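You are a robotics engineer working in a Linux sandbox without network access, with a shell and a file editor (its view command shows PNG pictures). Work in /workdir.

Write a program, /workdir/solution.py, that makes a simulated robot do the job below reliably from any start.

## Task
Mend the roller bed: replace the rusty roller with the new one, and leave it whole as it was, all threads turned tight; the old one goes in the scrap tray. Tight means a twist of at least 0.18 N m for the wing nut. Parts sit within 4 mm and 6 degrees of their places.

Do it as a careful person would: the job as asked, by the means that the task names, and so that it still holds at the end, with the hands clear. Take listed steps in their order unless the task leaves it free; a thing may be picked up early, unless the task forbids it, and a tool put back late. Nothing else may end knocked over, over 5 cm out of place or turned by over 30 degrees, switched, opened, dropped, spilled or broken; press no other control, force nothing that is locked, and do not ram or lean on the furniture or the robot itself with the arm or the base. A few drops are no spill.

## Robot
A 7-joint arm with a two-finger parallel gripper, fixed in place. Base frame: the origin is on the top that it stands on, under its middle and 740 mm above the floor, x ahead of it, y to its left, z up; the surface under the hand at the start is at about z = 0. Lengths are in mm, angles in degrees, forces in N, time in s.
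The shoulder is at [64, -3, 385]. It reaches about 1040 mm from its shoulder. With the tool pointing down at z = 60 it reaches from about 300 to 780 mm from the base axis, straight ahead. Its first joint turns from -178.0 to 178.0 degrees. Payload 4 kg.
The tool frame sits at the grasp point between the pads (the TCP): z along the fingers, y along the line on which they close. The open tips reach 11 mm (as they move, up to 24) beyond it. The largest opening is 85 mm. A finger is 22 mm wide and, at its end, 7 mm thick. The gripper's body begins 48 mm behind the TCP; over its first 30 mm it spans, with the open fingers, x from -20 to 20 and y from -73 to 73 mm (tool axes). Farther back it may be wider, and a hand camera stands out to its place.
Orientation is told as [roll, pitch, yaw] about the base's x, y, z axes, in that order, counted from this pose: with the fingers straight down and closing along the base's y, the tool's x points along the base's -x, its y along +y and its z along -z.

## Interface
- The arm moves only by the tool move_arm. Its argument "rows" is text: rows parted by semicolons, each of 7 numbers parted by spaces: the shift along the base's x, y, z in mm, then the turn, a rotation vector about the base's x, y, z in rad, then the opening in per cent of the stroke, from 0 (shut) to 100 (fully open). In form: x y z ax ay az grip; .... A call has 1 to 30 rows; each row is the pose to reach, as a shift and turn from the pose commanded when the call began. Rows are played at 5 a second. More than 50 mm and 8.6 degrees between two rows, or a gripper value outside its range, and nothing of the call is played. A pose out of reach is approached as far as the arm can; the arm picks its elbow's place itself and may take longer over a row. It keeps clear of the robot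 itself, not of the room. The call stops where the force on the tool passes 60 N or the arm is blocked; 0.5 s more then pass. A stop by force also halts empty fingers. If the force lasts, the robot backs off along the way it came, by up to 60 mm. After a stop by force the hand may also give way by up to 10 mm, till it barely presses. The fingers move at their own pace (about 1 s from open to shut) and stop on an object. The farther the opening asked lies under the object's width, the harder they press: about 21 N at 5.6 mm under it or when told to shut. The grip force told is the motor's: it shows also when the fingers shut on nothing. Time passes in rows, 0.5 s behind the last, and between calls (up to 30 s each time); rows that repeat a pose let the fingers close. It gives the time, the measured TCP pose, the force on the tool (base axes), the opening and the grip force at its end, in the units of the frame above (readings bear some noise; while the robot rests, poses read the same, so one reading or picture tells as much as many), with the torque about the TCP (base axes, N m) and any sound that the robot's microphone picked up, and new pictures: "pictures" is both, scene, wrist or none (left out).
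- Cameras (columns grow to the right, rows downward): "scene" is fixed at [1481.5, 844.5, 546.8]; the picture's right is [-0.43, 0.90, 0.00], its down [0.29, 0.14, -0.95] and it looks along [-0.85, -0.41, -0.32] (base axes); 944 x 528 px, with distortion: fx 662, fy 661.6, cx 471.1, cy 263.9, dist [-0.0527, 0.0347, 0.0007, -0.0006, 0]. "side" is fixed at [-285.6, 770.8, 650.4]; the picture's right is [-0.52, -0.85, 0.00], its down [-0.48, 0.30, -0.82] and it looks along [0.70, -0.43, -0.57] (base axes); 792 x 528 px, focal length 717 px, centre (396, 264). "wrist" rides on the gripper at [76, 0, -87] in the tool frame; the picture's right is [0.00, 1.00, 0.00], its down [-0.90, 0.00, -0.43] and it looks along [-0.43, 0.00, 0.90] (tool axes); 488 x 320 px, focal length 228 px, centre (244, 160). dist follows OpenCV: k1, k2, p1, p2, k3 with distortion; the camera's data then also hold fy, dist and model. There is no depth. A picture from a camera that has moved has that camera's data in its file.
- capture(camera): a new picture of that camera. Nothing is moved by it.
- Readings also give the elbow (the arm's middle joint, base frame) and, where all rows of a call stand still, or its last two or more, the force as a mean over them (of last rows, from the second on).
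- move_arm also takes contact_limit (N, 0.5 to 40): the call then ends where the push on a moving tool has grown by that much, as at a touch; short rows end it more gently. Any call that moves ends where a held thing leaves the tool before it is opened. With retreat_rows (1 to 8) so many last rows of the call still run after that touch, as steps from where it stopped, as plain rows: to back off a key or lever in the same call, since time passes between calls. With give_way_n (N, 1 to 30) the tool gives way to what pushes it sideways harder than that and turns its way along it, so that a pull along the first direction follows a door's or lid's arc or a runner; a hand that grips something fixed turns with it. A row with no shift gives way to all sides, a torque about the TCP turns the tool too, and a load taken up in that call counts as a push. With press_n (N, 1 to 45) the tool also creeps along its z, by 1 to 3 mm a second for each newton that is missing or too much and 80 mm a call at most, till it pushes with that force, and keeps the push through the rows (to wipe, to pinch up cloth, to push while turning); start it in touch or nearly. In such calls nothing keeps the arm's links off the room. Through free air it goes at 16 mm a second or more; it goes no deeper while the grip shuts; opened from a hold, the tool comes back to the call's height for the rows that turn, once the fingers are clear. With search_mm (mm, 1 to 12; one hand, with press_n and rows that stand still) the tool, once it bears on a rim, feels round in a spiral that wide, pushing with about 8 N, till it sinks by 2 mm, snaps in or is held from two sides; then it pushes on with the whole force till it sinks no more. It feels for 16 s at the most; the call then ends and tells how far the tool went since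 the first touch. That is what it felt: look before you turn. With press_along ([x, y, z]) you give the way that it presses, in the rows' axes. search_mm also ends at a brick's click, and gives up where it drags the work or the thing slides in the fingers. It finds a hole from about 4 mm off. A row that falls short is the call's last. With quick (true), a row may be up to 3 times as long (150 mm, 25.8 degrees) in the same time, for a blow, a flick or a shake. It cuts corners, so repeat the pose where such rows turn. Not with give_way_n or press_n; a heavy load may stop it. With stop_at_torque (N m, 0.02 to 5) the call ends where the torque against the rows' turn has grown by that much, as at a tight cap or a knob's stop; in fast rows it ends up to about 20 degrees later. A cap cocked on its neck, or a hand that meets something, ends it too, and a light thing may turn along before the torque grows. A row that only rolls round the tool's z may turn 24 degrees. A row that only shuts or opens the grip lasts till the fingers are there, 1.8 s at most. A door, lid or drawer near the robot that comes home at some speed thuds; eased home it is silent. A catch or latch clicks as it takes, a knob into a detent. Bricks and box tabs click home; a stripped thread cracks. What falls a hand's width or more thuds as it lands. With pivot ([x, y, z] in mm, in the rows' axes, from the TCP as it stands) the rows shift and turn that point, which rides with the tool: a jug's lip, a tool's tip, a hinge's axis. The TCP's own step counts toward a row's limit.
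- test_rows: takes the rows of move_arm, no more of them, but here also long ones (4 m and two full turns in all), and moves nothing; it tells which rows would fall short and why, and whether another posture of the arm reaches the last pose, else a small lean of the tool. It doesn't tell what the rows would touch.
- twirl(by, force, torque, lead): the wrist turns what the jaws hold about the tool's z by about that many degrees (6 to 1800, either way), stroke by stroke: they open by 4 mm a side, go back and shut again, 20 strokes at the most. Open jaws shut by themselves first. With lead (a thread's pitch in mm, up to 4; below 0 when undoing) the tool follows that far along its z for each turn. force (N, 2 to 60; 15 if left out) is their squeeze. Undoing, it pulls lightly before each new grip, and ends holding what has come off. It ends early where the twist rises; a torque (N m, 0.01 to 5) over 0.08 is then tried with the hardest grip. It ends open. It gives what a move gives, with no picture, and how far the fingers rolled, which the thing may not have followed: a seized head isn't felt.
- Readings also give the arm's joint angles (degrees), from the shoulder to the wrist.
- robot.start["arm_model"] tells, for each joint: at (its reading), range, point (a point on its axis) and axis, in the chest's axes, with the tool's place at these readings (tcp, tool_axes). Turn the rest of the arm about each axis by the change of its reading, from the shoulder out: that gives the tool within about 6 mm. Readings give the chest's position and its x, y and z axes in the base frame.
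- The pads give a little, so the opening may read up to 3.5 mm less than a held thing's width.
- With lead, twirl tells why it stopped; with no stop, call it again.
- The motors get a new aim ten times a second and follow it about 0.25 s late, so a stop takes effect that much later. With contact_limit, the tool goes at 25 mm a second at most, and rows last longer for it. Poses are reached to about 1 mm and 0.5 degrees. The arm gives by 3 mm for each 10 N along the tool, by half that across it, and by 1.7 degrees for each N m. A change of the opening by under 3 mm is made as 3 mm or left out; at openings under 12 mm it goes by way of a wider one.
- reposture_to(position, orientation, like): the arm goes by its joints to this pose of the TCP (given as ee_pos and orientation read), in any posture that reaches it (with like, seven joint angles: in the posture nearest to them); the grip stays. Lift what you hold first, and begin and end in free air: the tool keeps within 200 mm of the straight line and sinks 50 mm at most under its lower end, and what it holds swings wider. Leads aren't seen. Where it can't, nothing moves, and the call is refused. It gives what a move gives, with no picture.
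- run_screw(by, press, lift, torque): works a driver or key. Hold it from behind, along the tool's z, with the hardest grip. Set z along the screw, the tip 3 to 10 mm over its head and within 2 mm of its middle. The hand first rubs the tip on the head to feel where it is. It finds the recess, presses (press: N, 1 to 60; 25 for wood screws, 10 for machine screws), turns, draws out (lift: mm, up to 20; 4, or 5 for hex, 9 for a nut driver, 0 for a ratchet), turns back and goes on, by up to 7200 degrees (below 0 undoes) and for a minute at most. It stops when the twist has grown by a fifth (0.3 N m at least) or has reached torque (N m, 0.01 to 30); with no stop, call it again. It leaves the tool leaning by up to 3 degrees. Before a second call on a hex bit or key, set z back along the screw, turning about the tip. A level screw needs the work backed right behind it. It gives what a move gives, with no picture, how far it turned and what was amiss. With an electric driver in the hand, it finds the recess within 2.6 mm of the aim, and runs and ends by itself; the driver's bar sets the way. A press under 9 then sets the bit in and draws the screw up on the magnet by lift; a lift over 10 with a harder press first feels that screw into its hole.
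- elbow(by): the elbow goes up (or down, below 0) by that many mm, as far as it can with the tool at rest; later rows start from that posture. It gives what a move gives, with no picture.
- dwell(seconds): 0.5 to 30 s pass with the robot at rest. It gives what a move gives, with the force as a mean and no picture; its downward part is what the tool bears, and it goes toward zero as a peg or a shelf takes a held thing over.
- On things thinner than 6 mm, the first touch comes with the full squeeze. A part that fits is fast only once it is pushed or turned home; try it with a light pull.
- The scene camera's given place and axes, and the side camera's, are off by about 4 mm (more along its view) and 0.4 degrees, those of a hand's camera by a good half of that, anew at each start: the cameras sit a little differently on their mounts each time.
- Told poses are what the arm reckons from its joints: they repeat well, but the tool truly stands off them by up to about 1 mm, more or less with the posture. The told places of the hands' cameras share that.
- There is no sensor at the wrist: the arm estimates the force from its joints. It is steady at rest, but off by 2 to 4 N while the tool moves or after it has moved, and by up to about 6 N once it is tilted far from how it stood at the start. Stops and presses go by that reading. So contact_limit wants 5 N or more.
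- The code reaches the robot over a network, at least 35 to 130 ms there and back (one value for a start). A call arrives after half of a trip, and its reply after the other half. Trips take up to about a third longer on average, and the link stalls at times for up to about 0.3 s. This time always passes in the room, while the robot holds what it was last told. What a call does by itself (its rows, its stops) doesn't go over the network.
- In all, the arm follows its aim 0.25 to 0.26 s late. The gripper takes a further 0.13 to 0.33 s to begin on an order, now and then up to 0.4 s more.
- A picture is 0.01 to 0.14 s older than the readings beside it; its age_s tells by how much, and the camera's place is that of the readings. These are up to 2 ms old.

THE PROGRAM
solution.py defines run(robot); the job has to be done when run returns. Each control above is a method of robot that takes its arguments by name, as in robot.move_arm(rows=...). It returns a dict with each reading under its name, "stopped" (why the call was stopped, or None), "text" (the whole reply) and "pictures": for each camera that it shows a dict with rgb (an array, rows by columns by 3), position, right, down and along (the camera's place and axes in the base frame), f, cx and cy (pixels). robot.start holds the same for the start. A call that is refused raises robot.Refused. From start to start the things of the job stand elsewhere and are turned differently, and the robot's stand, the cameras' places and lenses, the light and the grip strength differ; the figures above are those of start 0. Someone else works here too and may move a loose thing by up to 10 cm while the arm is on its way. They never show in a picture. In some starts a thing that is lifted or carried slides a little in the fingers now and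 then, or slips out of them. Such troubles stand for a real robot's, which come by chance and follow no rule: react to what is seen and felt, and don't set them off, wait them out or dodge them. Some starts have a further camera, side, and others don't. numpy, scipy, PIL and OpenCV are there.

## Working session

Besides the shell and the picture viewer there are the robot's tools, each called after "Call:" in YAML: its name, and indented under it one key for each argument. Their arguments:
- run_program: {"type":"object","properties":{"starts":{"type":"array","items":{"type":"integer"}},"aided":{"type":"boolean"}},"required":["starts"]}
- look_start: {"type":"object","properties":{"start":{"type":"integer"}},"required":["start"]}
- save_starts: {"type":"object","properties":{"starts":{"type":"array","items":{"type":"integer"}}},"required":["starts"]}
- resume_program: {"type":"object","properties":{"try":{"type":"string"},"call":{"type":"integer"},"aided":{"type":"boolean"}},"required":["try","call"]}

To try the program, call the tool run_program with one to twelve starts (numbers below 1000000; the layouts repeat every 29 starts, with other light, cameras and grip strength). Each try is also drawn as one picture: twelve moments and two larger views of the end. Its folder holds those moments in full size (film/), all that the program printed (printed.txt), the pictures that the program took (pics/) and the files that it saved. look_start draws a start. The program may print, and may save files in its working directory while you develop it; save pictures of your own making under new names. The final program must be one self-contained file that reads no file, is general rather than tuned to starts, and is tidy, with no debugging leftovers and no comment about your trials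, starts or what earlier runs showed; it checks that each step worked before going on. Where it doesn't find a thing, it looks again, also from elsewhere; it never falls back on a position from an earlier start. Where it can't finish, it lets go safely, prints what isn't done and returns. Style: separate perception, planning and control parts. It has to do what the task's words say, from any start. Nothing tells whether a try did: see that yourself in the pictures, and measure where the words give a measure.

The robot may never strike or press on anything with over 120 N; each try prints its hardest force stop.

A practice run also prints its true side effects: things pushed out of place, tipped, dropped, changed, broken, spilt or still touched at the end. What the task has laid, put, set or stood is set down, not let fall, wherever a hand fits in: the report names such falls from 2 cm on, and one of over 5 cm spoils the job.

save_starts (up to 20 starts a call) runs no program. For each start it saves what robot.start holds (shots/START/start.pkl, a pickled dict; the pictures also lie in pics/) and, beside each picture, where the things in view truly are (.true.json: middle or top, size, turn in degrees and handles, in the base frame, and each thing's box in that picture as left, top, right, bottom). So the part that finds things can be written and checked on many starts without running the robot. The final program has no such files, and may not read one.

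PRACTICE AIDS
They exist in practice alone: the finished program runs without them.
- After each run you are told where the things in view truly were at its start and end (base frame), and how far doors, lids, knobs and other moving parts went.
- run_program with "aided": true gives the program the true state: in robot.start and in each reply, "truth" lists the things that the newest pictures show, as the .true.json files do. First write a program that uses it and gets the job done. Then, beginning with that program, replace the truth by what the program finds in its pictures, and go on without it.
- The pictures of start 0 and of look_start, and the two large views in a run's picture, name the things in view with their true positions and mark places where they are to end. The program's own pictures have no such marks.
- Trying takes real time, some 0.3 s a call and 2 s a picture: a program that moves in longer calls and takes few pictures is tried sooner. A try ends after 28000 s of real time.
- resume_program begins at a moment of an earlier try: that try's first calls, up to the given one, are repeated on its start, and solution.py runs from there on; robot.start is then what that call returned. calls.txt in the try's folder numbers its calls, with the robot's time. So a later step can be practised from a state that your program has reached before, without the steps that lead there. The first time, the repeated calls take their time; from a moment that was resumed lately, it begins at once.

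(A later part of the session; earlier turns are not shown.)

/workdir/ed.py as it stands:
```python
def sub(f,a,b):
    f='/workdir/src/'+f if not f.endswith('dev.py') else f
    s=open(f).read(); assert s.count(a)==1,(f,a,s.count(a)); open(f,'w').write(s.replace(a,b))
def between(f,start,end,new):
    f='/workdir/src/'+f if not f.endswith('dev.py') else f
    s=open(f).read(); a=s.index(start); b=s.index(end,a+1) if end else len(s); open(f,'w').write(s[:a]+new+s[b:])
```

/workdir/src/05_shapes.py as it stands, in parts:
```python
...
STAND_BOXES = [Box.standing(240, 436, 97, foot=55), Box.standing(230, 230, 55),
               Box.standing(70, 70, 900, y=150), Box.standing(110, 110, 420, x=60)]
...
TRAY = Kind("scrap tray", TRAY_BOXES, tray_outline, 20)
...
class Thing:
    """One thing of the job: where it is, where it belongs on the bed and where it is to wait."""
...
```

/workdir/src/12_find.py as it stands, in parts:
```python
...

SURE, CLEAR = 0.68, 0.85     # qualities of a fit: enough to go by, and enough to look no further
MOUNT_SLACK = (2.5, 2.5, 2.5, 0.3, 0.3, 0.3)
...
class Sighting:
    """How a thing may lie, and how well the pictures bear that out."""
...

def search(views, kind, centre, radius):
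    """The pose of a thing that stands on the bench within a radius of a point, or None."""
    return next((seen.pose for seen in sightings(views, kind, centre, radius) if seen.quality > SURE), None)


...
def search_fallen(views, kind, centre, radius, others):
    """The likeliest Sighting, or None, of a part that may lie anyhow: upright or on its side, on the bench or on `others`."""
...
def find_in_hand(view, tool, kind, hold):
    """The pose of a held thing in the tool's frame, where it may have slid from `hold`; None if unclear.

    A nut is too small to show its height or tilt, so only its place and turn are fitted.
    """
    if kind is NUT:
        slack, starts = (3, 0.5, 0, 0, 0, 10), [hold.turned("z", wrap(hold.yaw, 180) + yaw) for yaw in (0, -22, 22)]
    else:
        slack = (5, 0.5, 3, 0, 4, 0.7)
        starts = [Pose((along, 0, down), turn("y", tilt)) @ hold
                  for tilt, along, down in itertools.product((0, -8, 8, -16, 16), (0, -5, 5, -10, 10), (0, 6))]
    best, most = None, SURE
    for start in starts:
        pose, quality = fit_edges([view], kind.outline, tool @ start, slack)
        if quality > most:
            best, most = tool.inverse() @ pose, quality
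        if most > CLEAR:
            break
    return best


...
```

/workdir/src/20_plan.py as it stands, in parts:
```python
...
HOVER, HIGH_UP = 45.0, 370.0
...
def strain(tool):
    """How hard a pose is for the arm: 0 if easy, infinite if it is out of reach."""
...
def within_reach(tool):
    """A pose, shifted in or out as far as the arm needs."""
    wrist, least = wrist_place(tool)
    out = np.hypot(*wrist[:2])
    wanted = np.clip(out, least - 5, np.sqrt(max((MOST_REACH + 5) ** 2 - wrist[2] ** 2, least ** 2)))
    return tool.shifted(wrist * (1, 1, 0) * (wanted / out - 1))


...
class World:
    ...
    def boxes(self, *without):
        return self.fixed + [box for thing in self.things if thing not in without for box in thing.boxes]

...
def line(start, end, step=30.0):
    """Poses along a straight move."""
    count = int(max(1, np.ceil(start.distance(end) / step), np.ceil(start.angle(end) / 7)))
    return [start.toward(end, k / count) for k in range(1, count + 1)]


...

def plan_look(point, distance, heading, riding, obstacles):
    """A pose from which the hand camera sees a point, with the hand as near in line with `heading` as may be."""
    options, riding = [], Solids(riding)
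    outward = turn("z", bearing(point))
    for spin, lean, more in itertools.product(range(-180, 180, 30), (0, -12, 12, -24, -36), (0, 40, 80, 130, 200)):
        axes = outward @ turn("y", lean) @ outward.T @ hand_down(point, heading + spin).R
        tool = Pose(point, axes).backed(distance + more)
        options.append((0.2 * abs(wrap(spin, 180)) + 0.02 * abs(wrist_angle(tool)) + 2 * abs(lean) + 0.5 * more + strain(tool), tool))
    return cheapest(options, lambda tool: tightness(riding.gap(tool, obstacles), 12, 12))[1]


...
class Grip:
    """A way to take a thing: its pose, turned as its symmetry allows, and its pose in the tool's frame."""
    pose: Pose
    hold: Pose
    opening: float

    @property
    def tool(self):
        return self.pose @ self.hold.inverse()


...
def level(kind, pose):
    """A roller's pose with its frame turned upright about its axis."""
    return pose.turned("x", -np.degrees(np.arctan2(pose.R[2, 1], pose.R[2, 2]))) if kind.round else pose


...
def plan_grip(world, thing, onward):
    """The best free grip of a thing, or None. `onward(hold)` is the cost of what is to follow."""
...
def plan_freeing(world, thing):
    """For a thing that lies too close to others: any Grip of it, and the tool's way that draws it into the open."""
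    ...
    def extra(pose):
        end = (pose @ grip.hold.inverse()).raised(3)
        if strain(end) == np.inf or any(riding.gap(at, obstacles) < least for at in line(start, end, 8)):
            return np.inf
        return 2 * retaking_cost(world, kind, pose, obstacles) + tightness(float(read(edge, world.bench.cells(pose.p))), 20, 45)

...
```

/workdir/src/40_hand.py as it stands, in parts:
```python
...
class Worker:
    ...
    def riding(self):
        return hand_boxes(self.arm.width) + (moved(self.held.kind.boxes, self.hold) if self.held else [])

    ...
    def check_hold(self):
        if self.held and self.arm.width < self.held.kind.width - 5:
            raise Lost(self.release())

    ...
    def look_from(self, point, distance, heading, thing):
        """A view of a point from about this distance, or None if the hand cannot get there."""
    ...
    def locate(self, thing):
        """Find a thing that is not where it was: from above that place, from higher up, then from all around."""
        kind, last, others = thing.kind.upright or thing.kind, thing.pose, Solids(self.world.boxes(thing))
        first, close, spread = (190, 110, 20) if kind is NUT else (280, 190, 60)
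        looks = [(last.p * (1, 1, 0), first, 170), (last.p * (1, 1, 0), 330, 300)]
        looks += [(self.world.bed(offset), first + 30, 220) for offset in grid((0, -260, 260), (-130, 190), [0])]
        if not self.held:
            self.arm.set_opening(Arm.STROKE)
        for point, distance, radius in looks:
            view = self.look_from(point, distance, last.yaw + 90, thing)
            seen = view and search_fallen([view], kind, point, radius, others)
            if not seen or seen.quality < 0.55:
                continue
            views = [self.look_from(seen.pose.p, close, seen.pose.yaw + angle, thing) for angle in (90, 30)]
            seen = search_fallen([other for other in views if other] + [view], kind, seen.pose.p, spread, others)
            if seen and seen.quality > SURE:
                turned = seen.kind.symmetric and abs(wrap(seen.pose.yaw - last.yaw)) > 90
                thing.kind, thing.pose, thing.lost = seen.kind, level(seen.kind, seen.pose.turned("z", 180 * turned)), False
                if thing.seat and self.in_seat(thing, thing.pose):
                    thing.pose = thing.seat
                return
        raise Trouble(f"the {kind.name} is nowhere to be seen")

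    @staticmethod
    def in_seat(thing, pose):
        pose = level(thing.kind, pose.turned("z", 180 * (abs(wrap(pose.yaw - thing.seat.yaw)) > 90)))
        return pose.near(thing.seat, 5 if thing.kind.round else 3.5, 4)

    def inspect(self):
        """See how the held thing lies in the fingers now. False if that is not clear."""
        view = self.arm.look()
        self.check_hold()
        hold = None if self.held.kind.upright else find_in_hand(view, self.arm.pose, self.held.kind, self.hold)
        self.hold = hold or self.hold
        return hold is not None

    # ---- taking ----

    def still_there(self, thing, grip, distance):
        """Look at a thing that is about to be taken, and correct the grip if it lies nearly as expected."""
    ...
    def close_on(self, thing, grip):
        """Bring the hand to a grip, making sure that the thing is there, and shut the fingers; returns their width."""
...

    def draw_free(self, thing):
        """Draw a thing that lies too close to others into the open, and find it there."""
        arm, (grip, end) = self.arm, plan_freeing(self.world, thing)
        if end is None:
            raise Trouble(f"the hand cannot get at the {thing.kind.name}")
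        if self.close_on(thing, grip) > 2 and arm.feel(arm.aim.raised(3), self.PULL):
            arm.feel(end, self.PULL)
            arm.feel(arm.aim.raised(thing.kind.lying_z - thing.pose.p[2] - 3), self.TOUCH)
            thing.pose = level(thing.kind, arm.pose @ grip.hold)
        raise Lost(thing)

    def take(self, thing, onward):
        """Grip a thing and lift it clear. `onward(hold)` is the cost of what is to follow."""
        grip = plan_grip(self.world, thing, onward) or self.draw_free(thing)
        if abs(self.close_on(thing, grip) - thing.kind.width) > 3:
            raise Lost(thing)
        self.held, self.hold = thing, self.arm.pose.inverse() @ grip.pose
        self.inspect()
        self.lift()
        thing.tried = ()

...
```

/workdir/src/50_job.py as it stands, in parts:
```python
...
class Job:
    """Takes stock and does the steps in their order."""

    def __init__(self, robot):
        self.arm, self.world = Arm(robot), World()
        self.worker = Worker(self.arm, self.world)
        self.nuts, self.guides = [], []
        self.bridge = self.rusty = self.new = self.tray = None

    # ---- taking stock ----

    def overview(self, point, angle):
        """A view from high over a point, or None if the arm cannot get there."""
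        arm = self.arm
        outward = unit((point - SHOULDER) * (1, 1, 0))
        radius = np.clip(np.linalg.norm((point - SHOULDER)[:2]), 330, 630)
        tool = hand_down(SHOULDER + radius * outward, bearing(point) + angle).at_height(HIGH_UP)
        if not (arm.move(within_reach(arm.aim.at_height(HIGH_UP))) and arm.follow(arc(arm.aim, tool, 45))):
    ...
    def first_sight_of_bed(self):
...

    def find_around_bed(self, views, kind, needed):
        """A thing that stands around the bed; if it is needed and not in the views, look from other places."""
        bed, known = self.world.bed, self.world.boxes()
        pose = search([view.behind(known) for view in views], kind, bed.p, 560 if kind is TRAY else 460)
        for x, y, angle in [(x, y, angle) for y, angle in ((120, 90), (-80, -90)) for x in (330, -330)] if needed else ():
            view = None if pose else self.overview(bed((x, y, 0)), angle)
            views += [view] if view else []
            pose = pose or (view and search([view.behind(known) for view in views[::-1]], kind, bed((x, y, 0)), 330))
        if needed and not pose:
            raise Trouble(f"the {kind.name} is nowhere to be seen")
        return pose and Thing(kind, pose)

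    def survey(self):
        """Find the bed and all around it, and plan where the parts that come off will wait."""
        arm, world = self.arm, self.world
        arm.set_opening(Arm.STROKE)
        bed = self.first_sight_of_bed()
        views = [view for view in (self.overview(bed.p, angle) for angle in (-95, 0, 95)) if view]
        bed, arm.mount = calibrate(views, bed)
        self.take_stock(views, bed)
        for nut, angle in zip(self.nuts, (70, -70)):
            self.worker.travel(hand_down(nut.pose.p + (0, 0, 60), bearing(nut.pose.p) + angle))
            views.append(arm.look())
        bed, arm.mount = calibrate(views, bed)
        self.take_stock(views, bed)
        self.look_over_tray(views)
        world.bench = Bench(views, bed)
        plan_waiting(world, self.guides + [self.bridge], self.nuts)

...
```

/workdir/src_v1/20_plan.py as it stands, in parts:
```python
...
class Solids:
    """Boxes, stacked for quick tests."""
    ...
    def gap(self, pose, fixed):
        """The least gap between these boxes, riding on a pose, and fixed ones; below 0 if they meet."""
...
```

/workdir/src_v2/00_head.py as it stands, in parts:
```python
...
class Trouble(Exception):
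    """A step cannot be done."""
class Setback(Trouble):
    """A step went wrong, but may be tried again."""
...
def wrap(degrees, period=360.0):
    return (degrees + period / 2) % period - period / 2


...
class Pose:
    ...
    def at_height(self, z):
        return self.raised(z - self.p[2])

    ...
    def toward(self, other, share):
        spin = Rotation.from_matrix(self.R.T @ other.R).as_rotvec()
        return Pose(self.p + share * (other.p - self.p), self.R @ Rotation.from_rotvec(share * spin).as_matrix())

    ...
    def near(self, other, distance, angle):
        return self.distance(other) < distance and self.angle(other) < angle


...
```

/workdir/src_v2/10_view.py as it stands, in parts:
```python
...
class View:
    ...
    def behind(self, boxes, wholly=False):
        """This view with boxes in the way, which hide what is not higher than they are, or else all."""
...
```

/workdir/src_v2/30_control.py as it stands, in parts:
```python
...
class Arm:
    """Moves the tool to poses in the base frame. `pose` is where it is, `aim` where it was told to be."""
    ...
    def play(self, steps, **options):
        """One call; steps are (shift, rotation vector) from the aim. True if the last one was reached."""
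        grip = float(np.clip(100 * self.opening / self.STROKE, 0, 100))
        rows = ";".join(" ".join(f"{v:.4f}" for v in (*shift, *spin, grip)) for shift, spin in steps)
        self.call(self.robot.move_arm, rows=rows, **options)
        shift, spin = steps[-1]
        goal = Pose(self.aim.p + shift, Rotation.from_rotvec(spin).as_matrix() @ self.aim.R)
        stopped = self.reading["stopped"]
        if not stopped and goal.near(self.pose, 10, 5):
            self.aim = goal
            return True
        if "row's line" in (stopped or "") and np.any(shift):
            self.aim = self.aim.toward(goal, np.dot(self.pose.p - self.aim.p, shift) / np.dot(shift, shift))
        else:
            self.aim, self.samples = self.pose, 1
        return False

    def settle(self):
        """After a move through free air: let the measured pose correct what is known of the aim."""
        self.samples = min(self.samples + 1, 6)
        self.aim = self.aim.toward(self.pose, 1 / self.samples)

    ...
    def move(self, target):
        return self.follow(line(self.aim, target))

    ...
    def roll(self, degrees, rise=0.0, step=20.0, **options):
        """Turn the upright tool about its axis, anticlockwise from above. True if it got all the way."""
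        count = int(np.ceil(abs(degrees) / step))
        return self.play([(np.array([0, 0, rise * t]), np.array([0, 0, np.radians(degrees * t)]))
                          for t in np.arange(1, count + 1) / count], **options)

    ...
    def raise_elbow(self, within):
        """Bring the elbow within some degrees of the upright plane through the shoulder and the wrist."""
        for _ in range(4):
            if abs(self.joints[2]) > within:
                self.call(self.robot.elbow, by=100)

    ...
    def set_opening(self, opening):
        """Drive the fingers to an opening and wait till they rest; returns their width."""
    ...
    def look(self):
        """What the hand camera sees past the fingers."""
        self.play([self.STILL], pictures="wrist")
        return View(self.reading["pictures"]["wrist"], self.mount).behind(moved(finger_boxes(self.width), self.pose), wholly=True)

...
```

```bash
cd /workdir && python3 - <<'EOF'
from ed import *
# control
between('30_control.py','''        stopped = self.reading["stopped"]
''','    def settle','''        stopped = self.reading["stopped"] or ""
        arrived = not stopped and goal.near(self.pose, 10, 5)
        if "row's line" in stopped and np.any(shift):
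            goal = self.aim.toward(goal, np.dot(self.pose.p - self.aim.p, shift) / np.dot(shift, shift))
            known = goal.near(self.pose, 3, 3)
        else:
            known = arrived and "out of reach" not in self.reading["text"]
        self.aim, self.samples = (goal, self.samples) if known else (self.pose, 1)
        return arrived

''')
sub('30_control.py','''    @property
    def wrist_flipped(self):''','''    def unwind(self):
        """Turn the upright hand to the middle of its range and bring the elbow up."""
        if abs(self.joints[6]) > 60:
            self.roll(-self.joints[6])
        self.raise_elbow(35)

    @property
    def wrist_flipped(self):''')
sub('50_job.py','''        arm.set_opening(Arm.STROKE)
        bed = self.first_sight_of_bed()
''','''        arm.set_opening(Arm.STROKE)
        arm.move(within_reach(arm.aim.at_height(HIGH_UP)))
        arm.unwind()
        bed = self.first_sight_of_bed()
''')
# faint sightings
sub('12_find.py','''SURE, CLEAR = 0.68, 0.85     # qualities of a fit: enough to go by, and enough to look no further''',
'''FAINT, SURE, CLEAR = 0.56, 0.68, 0.85     # qualities of a fit: worth a closer look, enough to go by, beyond doubt''')
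sub('12_find.py','''def search(views, kind, centre, radius):''','''def search(views, kind, centre, radius, least=SURE):''')
sub('12_find.py','''if seen.quality > SURE), None)''','''if seen.quality > least), None)''')
between('50_job.py','    def find_around_bed','    def survey','''    def find_around_bed(self, views, kind, needed):
        """A thing that stands around the bed; if it is needed and not in the views, look from other places."""
        bed, known = self.world.bed, self.world.boxes()

        def seek(some, centre, radius, least=SURE):
            return search([view.behind(known) for view in some], kind, centre, radius, least)

        pose = seek(views, bed.p, 560 if kind is TRAY else 460)
        if needed:
            for x, (y, angle) in itertools.product((330, -330), ((120, 90), (-80, -90))):
                view = None if pose else self.overview(bed((x, y, 0)), angle)
                if view:
                    views.append(view)
                    pose = seek(views[::-1], bed((x, y, 0)), 330)
            pose = pose or seek(views, bed.p, 560, FAINT)
            if pose is None:
                raise Trouble(f"the {kind.name} is nowhere to be seen")
        return pose and Thing(kind, pose)

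''')
between('40_hand.py','''        if not self.held:
            self.arm.set_opening(Arm.STROKE)
        for point''','    @staticmethod','''        if not self.held:
            self.arm.set_opening(Arm.STROKE)
        best = Sighting(FAINT, None, None)
        for point, distance, radius in looks:
            view = self.look_from(point, distance, last.yaw + 90, thing)
            seen = view and search_fallen([view], kind, point, radius, others)
            if seen and seen.quality > FAINT:
                views = [self.look_from(seen.pose.p, close, seen.pose.yaw + angle, thing) for angle in (90, 30)]
                seen = search_fallen([other for other in views if other] + [view], kind, seen.pose.p, spread, others)
                best = seen if seen and seen.quality > best.quality else best
            if best.quality > SURE:
                break
        if best.pose is None:
            raise Trouble(f"the {kind.name} is nowhere to be seen")
        turned = best.kind.symmetric and abs(wrap(best.pose.yaw - last.yaw)) > 90
        thing.kind, thing.pose, thing.lost = best.kind, level(best.kind, best.pose.turned("z", 180 * turned)), False
        if thing.seat and self.in_seat(thing, thing.pose):
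            thing.pose = thing.seat

''')
# turning in the fingers
sub('12_find.py','''itertools.product((0, -8, 8, -16, 16), (0, -5, 5, -10, 10), (0, 6))]''',
'''itertools.product((0, -8, 8, -16, 16, -25, 25, -35, 35), (0, -5, 5, -10, 10), (0, 6))]''')
between('40_hand.py','    def inspect','    # ---- taking','''    def inspect(self):
        """See how the held thing lies in the fingers now. False if that is not clear; a Setback if it has tilted far."""
        kind, view = self.held.kind, self.arm.look()
        self.check_hold()
        hold = None if kind.upright else find_in_hand(view, self.arm.pose, kind, self.hold)
        before, self.hold = self.hold, hold or self.hold
        if not kind.small and before.angle(self.hold) > 14:
            raise Setback(f"the {kind.name} has tilted in the fingers")
        return hold is not None

''')
# overhang
sub('20_plan.py','''def plan_look(''','''def under_stand(kind, pose):
    """Whether a thing would catch under the plate of the robot's stand on its way up."""
    return Solids(kind.boxes).gap(pose.at_height(70), Solids(STAND_BOXES)) < 0


def plan_look(''')
sub('20_plan.py','''        if strain(end) == np.inf or any(riding.gap(at, obstacles) < least for at in line(start, end, 8)):
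''','''        if strain(end) == np.inf or under_stand(kind, pose) or any(riding.gap(at, obstacles) < least for at in line(start, end, 8)):
''')
between('40_hand.py','    def draw_free','        if self.close_on(thing, grip) > 2','''    def draw_free(self, thing):
        """Draw a thing that lies too close to others into the open, if there is a way; it is then to be found anew."""
        arm, (grip, end) = self.arm, plan_freeing(self.world, thing)
        if end is None:
            return
''')
sub('40_hand.py','''        grip = plan_grip(self.world, thing, onward) or self.draw_free(thing)
''','''        grip = plan_grip(self.world, thing, onward)
        if grip is None or under_stand(thing.kind, thing.pose):
            self.draw_free(thing)
        if grip is None:
            raise Trouble(f"the hand cannot get at the {thing.kind.name}")
''')
EOF
grep -n "inspect()" src/*.py | wc -l; ./build.sh dev
```

```text
8
2312 solution.py
```

Call:
run_program:
  starts: [49,54,56,60,61,62,63,64]
  aided: true

```text
start 49: the program ran to its end; ended at 1000 s after 564 calls; force stops 0; side effects: none; picture: runs/042_start49/film.png
truly, at the start (base frame, mm): roller middle [236.0, 335.0, 47.0], turned 45.0 degrees; roller middle [281.0, 380.0, 47.0], turned 45.0 degrees; new roller middle [197.0, 253.0, 22.0], turned 54.0 degrees; roller middle [372.0, 471.0, 47.0], turned 45.0 degrees; side guide middle [371.0, 336.0, 68.0], turned 45.0 degrees; side guide middle [237.0, 470.0, 68.0], turned 45.0 degrees; gauge bridge middle [304.0, 403.0, 97.0], turned 45.0 degrees; wing nut middle [371.0, 336.0, 123.0], turned 45.0 degrees; wing nut middle [237.0, 470.0, 123.0], turned 45.0 degrees; rusty roller middle [327.0, 426.0, 47.0], turned 45.0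 degrees; bed scrap top [488.0, 729.0, 4.0], turned 63.0 degrees; leaflet middle [66.0, 647.0, 133.0], turned 50.0 degrees
truly, at the end (base frame, mm): roller middle [236.0, 335.0, 47.0], turned 45.0 degrees; roller middle [281.0, 380.0, 47.0], turned 45.0 degrees; new roller middle [327.0, 426.0, 47.0], turned 45.0 degrees; roller middle [372.0, 471.0, 47.0], turned 45.0 degrees; side guide middle [372.0, 336.0, 68.0], turned 45.0 degrees; side guide middle [237.0, 471.0, 68.0], turned 45.0 degrees; gauge bridge middle [305.0, 404.0, 97.0], turned 45.0 degrees; wing nut middle [371.0, 336.0, 123.0], turned 75.0 degrees; wing nut middle [237.0, 470.0, 123.0], turned 100.0 degrees; rusty roller middle [496.0, 743.0, 23.0], turned 64.0 degrees; bed scrap top [487.0, 729.0, 4.0], turned 63.0 degrees; leaflet middle [66.0, 647.0, 133.0], turned 50.0 degrees; scrap tray middle [487.0, 729.0, 20.0], turned 63.0 degrees
The roller bed is mended.
back #315; locate side guide #316; back #562 calls 565 t 999.8

start 54: the program ran to its end; ended at 942 s after 533 calls; force stops 0; side effects: none; picture: runs/042_start54/film.png
truly, at the start (base frame, mm): roller middle [596.0, 330.0, 47.0], turned 180.0 degrees; roller middle [532.0, 330.0, 47.0], turned 180.0 degrees; new roller middle [733.0, 310.0, 27.0], turned 180.0 degrees; roller middle [404.0, 330.0, 47.0], turned 180.0 degrees; side guide middle [500.0, 425.0, 68.0], turned -180.0 degrees; side guide middle [500.0, 235.0, 68.0], turned -180.0 degrees; gauge bridge middle [500.0, 330.0, 97.0], turned -180.0 degrees; wing nut middle [500.0, 425.0, 123.0], turned -180.0 degrees; wing nut middle [500.0, 235.0, 123.0], turned -180.0 degrees; rusty roller middle [468.0, 330.0, 47.0], turned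 180.0 degrees; bed scrap top [148.0, 305.0, 4.0], turned 149.0 degrees; leaflet middle [404.0, -4.0, 133.0], turned -172.0 degrees
truly, at the end (base frame, mm): roller middle [596.0, 330.0, 47.0], turned 180.0 degrees; roller middle [532.0, 330.0, 47.0], turned 180.0 degrees; new roller middle [469.0, 331.0, 47.0], turned -180.0 degrees; roller middle [404.0, 330.0, 47.0], turned 180.0 degrees; side guide middle [501.0, 426.0, 68.0], turned 180.0 degrees; side guide middle [501.0, 236.0, 68.0], turned -180.0 degrees; gauge bridge middle [501.0, 331.0, 97.0], turned 180.0 degrees; wing nut middle [500.0, 425.0, 123.0], turned 48.0 degrees; wing nut middle [500.0, 235.0, 123.0], turned -103.0 degrees; rusty roller middle [144.0, 308.0, 23.0], turned 149.0 degrees; bed scrap top [148.0, 305.0, 4.0], turned 149.0 degrees; scrap tray middle [148.0, 305.0, 20.0], turned 149.0 degrees
The roller bed is mended.
back #531 calls 534 t 942.0

start 56: the program ran to its end; ended at 930 s after 532 calls; force stops 0; side effects: none; picture: runs/042_start56/film.png
truly, at the start (base frame, mm): roller middle [307.0, 335.0, 47.0], turned 45.0 degrees; roller middle [352.0, 380.0, 47.0], turned 45.0 degrees; new roller middle [257.0, 274.0, 19.0], turned -133.0 degrees; roller middle [443.0, 471.0, 47.0], turned 45.0 degrees; side guide middle [442.0, 336.0, 68.0], turned 45.0 degrees; side guide middle [308.0, 470.0, 68.0], turned 45.0 degrees; gauge bridge middle [375.0, 403.0, 97.0], turned 45.0 degrees; wing nut middle [442.0, 336.0, 123.0], turned 45.0 degrees; wing nut middle [308.0, 470.0, 123.0], turned 45.0 degrees; rusty roller middle [397.0, 426.0, 47.0], turned 45.0 degrees; bed scrap top [542.0, 659.0, 4.0], turned 14.0 degrees; leaflet middle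 [103.0, 565.0, 133.0], turned 54.0 degrees
truly, at the end (base frame, mm): roller middle [307.0, 335.0, 47.0], turned 45.0 degrees; roller middle [352.0, 380.0, 47.0], turned 45.0 degrees; new roller middle [398.0, 425.0, 47.0], turned -135.0 degrees; roller middle [443.0, 471.0, 47.0], turned 45.0 degrees; side guide middle [443.0, 337.0, 68.0], turned 45.0 degrees; side guide middle [308.0, 471.0, 68.0], turned 45.0 degrees; gauge bridge middle [375.0, 404.0, 97.0], turned 45.0 degrees; wing nut middle [442.0, 336.0, 123.0], turned 85.0 degrees; wing nut middle [308.0, 470.0, 123.0], turned 101.0 degrees; rusty roller middle [544.0, 660.0, 23.0], turned 14.0 degrees; bed scrap top [542.0, 659.0, 4.0], turned 14.0 degrees; leaflet middle [103.0, 565.0, 133.0], turned 54.0 degrees; scrap tray middle [542.0, 659.0, 20.0], turned 14.0 degrees
The roller bed is mended.
back #530 calls 533 t 930.1

start 60: the program ran to its end; ended at 953 s after 556 calls; force stops 0; side effects: none; picture: runs/042_start60/film.png
truly, at the start (base frame, mm): roller middle [655.0, -188.0, 47.0], turned 135.0 degrees; roller middle [610.0, -143.0, 47.0], turned 135.0 degrees; new roller middle [737.0, -299.0, 27.0], turned 135.0 degrees; roller middle [519.0, -52.0, 47.0], turned 135.0 degrees; side guide middle [654.0, -53.0, 68.0], turned 135.0 degrees; side guide middle [520.0, -187.0, 68.0], turned 135.0 degrees; gauge bridge middle [587.0, -120.0, 97.0], turned 135.0 degrees; wing nut middle [654.0, -53.0, 123.0], turned 135.0 degrees; wing nut middle [520.0, -187.0, 123.0], turned 135.0 degrees; rusty roller middle [564.0, -98.0, 47.0], turned 135.0 degrees; bed scrap top [324.0, 165.0, 4.0], turned 134.0 degrees; leaflet middle [327.0, -231.0, 133.0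], turned 142.0 degrees
truly, at the end (base frame, mm): roller middle [655.0, -188.0, 47.0], turned 135.0 degrees; roller middle [610.0, -143.0, 47.0], turned 135.0 degrees; new roller middle [565.0, -97.0, 47.0], turned 135.0 degrees; roller middle [519.0, -52.0, 47.0], turned 135.0 degrees; side guide middle [655.0, -52.0, 68.0], turned 135.0 degrees; side guide middle [520.0, -186.0, 68.0], turned 135.0 degrees; gauge bridge middle [586.0, -120.0, 97.0], turned 135.0 degrees; wing nut middle [654.0, -53.0, 123.0], turned -163.0 degrees; wing nut middle [520.0, -187.0, 123.0], turned -176.0 degrees; rusty roller middle [326.0, 162.0, 23.0], turned 134.0 degrees; bed scrap top [324.0, 165.0, 4.0], turned 134.0 degrees; leaflet middle [327.0, -231.0, 133.0], turned 142.0 degrees
The roller bed is mended.
back #319; locate side guide #320; back #554 calls 557 t 953.0

start 61: the program ran to its end; ended at 936 s after 555 calls; force stops 0; side effects: none; picture: runs/042_start61/film.png
truly, at the start (base frame, mm): roller middle [342.0, 300.0, 47.0], turned 45.0 degrees; roller middle [387.0, 345.0, 47.0], turned 45.0 degrees; new roller middle [232.0, 217.0, 27.0], turned 45.0 degrees; roller middle [478.0, 436.0, 47.0], turned 45.0 degrees; side guide middle [477.0, 301.0, 68.0], turned 45.0 degrees; side guide middle [343.0, 435.0, 68.0], turned 45.0 degrees; gauge bridge middle [410.0, 368.0, 97.0], turned 45.0 degrees; wing nut middle [477.0, 301.0, 123.0], turned 45.0 degrees; wing nut middle [343.0, 435.0, 123.0], turned 45.0 degrees; rusty roller middle [433.0, 390.0, 47.0], turned 45.0 degrees; bed scrap top [597.0, 575.0, 4.0], turned 33.0 degrees; leaflet middle [252.0, 656.0, 133.0], turned 44.0 degrees
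truly, at the end (base frame, mm): roller middle [342.0, 300.0, 47.0], turned 45.0 degrees; roller middle [387.0, 345.0, 47.0], turned 45.0 degrees; new roller middle [434.0, 390.0, 47.0], turned 45.0 degrees; roller middle [478.0, 436.0, 47.0], turned 45.0 degrees; side guide middle [478.0, 301.0, 68.0], turned 45.0 degrees; side guide middle [344.0, 436.0, 68.0], turned 45.0 degrees; gauge bridge middle [410.0, 368.0, 97.0], turned 45.0 degrees; wing nut middle [477.0, 301.0, 123.0], turned -123.0 degrees; wing nut middle [343.0, 435.0, 123.0], turned 98.0 degrees; rusty roller middle [596.0, 575.0, 23.0], turned 33.0 degrees; bed scrap top [597.0, 575.0, 4.0], turned 33.0 degrees; leaflet middle [252.0, 656.0, 133.0], turned 44.0 degrees; scrap tray middle [597.0, 575.0, 20.0], turned 33.0 degrees
The roller bed is mended.
back #553 calls 556 t 935.8

start 62: the program ran to its end; ended at 941 s after 530 calls; force stops 0; side effects: none; picture: runs/042_start62/film.png
truly, at the start (base frame, mm): roller middle [546.0, 380.0, 47.0], turned 180.0 degrees; roller middle [482.0, 380.0, 47.0], turned 180.0 degrees; new roller middle [683.0, 360.0, 27.0], turned 180.0 degrees; roller middle [354.0, 380.0, 47.0], turned 180.0 degrees; side guide middle [450.0, 475.0, 68.0], turned -180.0 degrees; side guide middle [450.0, 285.0, 68.0], turned -180.0 degrees; gauge bridge middle [450.0, 380.0, 97.0], turned -180.0 degrees; wing nut middle [450.0, 475.0, 123.0], turned -180.0 degrees; wing nut middle [450.0, 285.0, 123.0], turned -180.0 degrees; rusty roller middle [418.0, 380.0, 47.0], turned 180.0 degrees; bed scrap top [130.0, 292.0, 4.0], turned 151.0 degrees; leaflet middle [533.0, 64.0, 133.0], turned -177.0 degrees
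truly, at the end (base frame, mm): roller middle [546.0, 380.0, 47.0], turned 180.0 degrees; roller middle [482.0, 380.0, 47.0], turned 180.0 degrees; new roller middle [418.0, 381.0, 47.0], turned -180.0 degrees; roller middle [354.0, 380.0, 47.0], turned 180.0 degrees; side guide middle [450.0, 476.0, 68.0], turned -180.0 degrees; side guide middle [449.0, 285.0, 68.0], turned 180.0 degrees; gauge bridge middle [450.0, 381.0, 97.0], turned 180.0 degrees; wing nut middle [450.0, 475.0, 123.0], turned -89.0 degrees; wing nut middle [450.0, 285.0, 123.0], turned -94.0 degrees; rusty roller middle [121.0, 315.0, 23.0], turned 152.0 degrees; bed scrap top [130.0, 292.0, 4.0], turned 151.0 degrees; scrap tray middle [130.0, 292.0, 20.0], turned 151.0 degrees; leaflet middle [533.0, 64.0, 133.0], turned -177.0 degrees
The roller bed is mended.
back #528 calls 531 t 941.2

start 63: the program ran to its end; ended at 935 s after 532 calls; force stops 0; side effects: none; picture: runs/042_start63/film.png
truly, at the start (base frame, mm): roller middle [271.0, 371.0, 47.0], turned 45.0 degrees; roller middle [317.0, 416.0, 47.0], turned 45.0 degrees; new roller middle [161.0, 288.0, 27.0], turned 45.0 degrees; roller middle [407.0, 506.0, 47.0], turned 45.0 degrees; side guide middle [407.0, 371.0, 68.0], turned 45.0 degrees; side guide middle [272.0, 506.0, 68.0], turned 45.0 degrees; gauge bridge middle [339.0, 438.0, 97.0], turned 45.0 degrees; wing nut middle [407.0, 371.0, 123.0], turned 45.0 degrees; wing nut middle [272.0, 506.0, 123.0], turned 45.0 degrees; rusty roller middle [362.0, 461.0, 47.0], turned 45.0 degrees; bed scrap top [498.0, 649.0, 4.0], turned 44.0 degrees; leaflet middle [142.0, 677.0, 133.0], turned 52.0 degrees
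truly, at the end (base frame, mm): roller middle [271.0, 371.0, 47.0], turned 45.0 degrees; roller middle [317.0, 416.0, 47.0], turned 45.0 degrees; new roller middle [362.0, 462.0, 47.0], turned 45.0 degrees; roller middle [407.0, 506.0, 47.0], turned 45.0 degrees; side guide middle [408.0, 371.0, 68.0], turned 45.0 degrees; side guide middle [273.0, 507.0, 68.0], turned 45.0 degrees; gauge bridge middle [339.0, 439.0, 97.0], turned 45.0 degrees; wing nut middle [407.0, 371.0, 123.0], turned -88.0 degrees; wing nut middle [272.0, 506.0, 123.0], turned 115.0 degrees; rusty roller middle [502.0, 650.0, 23.0], turned 44.0 degrees; bed scrap top [498.0, 649.0, 4.0], turned 44.0 degrees; leaflet middle [142.0, 677.0, 133.0], turned 52.0 degrees; scrap tray middle [498.0, 649.0, 20.0], turned 44.0 degrees
The roller bed is mended.
back #530 calls 533 t 934.9

start 64: the program ran to its end; ended at 937 s after 537 calls; force stops 0; side effects: none; picture: runs/042_start64/film.png
truly, at the start (base frame, mm): roller middle [236.0, 335.0, 47.0], turned 45.0 degrees; roller middle [281.0, 380.0, 47.0], turned 45.0 degrees; new roller middle [126.0, 253.0, 27.0], turned 45.0 degrees; roller middle [372.0, 471.0, 47.0], turned 45.0 degrees; side guide middle [371.0, 336.0, 68.0], turned 45.0 degrees; side guide middle [237.0, 470.0, 68.0], turned 45.0 degrees; gauge bridge middle [304.0, 403.0, 97.0], turned 45.0 degrees; wing nut middle [371.0, 336.0, 123.0], turned 45.0 degrees; wing nut middle [237.0, 470.0, 123.0], turned 45.0 degrees; rusty roller middle [327.0, 426.0, 47.0], turned 45.0 degrees; bed scrap top [436.0, 699.0, 4.0], turned 33.0 degrees
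truly, at the end (base frame, mm): roller middle [236.0, 335.0, 47.0], turned 45.0 degrees; roller middle [281.0, 380.0, 47.0], turned 45.0 degrees; new roller middle [326.0, 425.0, 47.0], turned 45.0 degrees; roller middle [372.0, 471.0, 47.0], turned 45.0 degrees; side guide middle [372.0, 336.0, 68.0], turned 45.0 degrees; side guide middle [238.0, 471.0, 68.0], turned 45.0 degrees; gauge bridge middle [304.0, 405.0, 97.0], turned 45.0 degrees; wing nut middle [371.0, 336.0, 123.0], turned -63.0 degrees; wing nut middle [237.0, 470.0, 123.0], turned 125.0 degrees; rusty roller middle [435.0, 699.0, 23.0], turned 33.0 degrees; bed scrap top [436.0, 699.0, 4.0], turned 33.0 degrees; leaflet middle [-7.0, 624.0, 133.0], turned 48.0 degrees; scrap tray middle [436.0, 699.0, 20.0], turned 33.0 degrees
The roller bed is mended.
back #535 calls 538 t 936.9
```

```bash
cd /workdir && ls && cat build.sh && wc -l src/*.py
```

```text
base.py
build.sh
dev.py
dev_break.py
dev_data.py
dev_drop.py
dev_survey.py
dev_topple.py
dev_toss.py
drop.sh
e1.py
ed.py
lib.py
logs.py
mont.py
pics
runs
shots
solution.py
src
src_v1
src_v2
start0
t1.py
t10.py
t11.py
t12.py
t13.py
t14.py
t15.py
t16.py
t17.py
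t18.py
t19.py
t2.py
t20.py
t21.py
t22.py
t23.py
t24.py
t25.py
t26.py
t27.py
t28.py
t29.py
t3.py
t30.py
t31.py
t32.py
t33.py
t34.py
t35.py
t36.py
t4.py
t5.py
t6.py
t7.py
t8.py
t9.py
topple.sh
toss.sh
util.py
v
#!/bin/bash
cd /workdir; if [ "$1" = dev ]; then cat src/*.py dev.py > solution.py; else cat src/*.py > solution.py; fi
python3 -m pyflakes solution.py 2>/dev/null; python3 -c "import ast;ast.parse(open('solution.py').read())"; wc -l solution.py
   190 src/00_head.py
   280 src/05_shapes.py
   114 src/10_view.py
   104 src/11_fit.py
   207 src/12_find.py
   509 src/20_plan.py
   129 src/30_control.py
   292 src/40_hand.py
   159 src/45_nuts.py
   237 src/50_job.py
  2221 total
```

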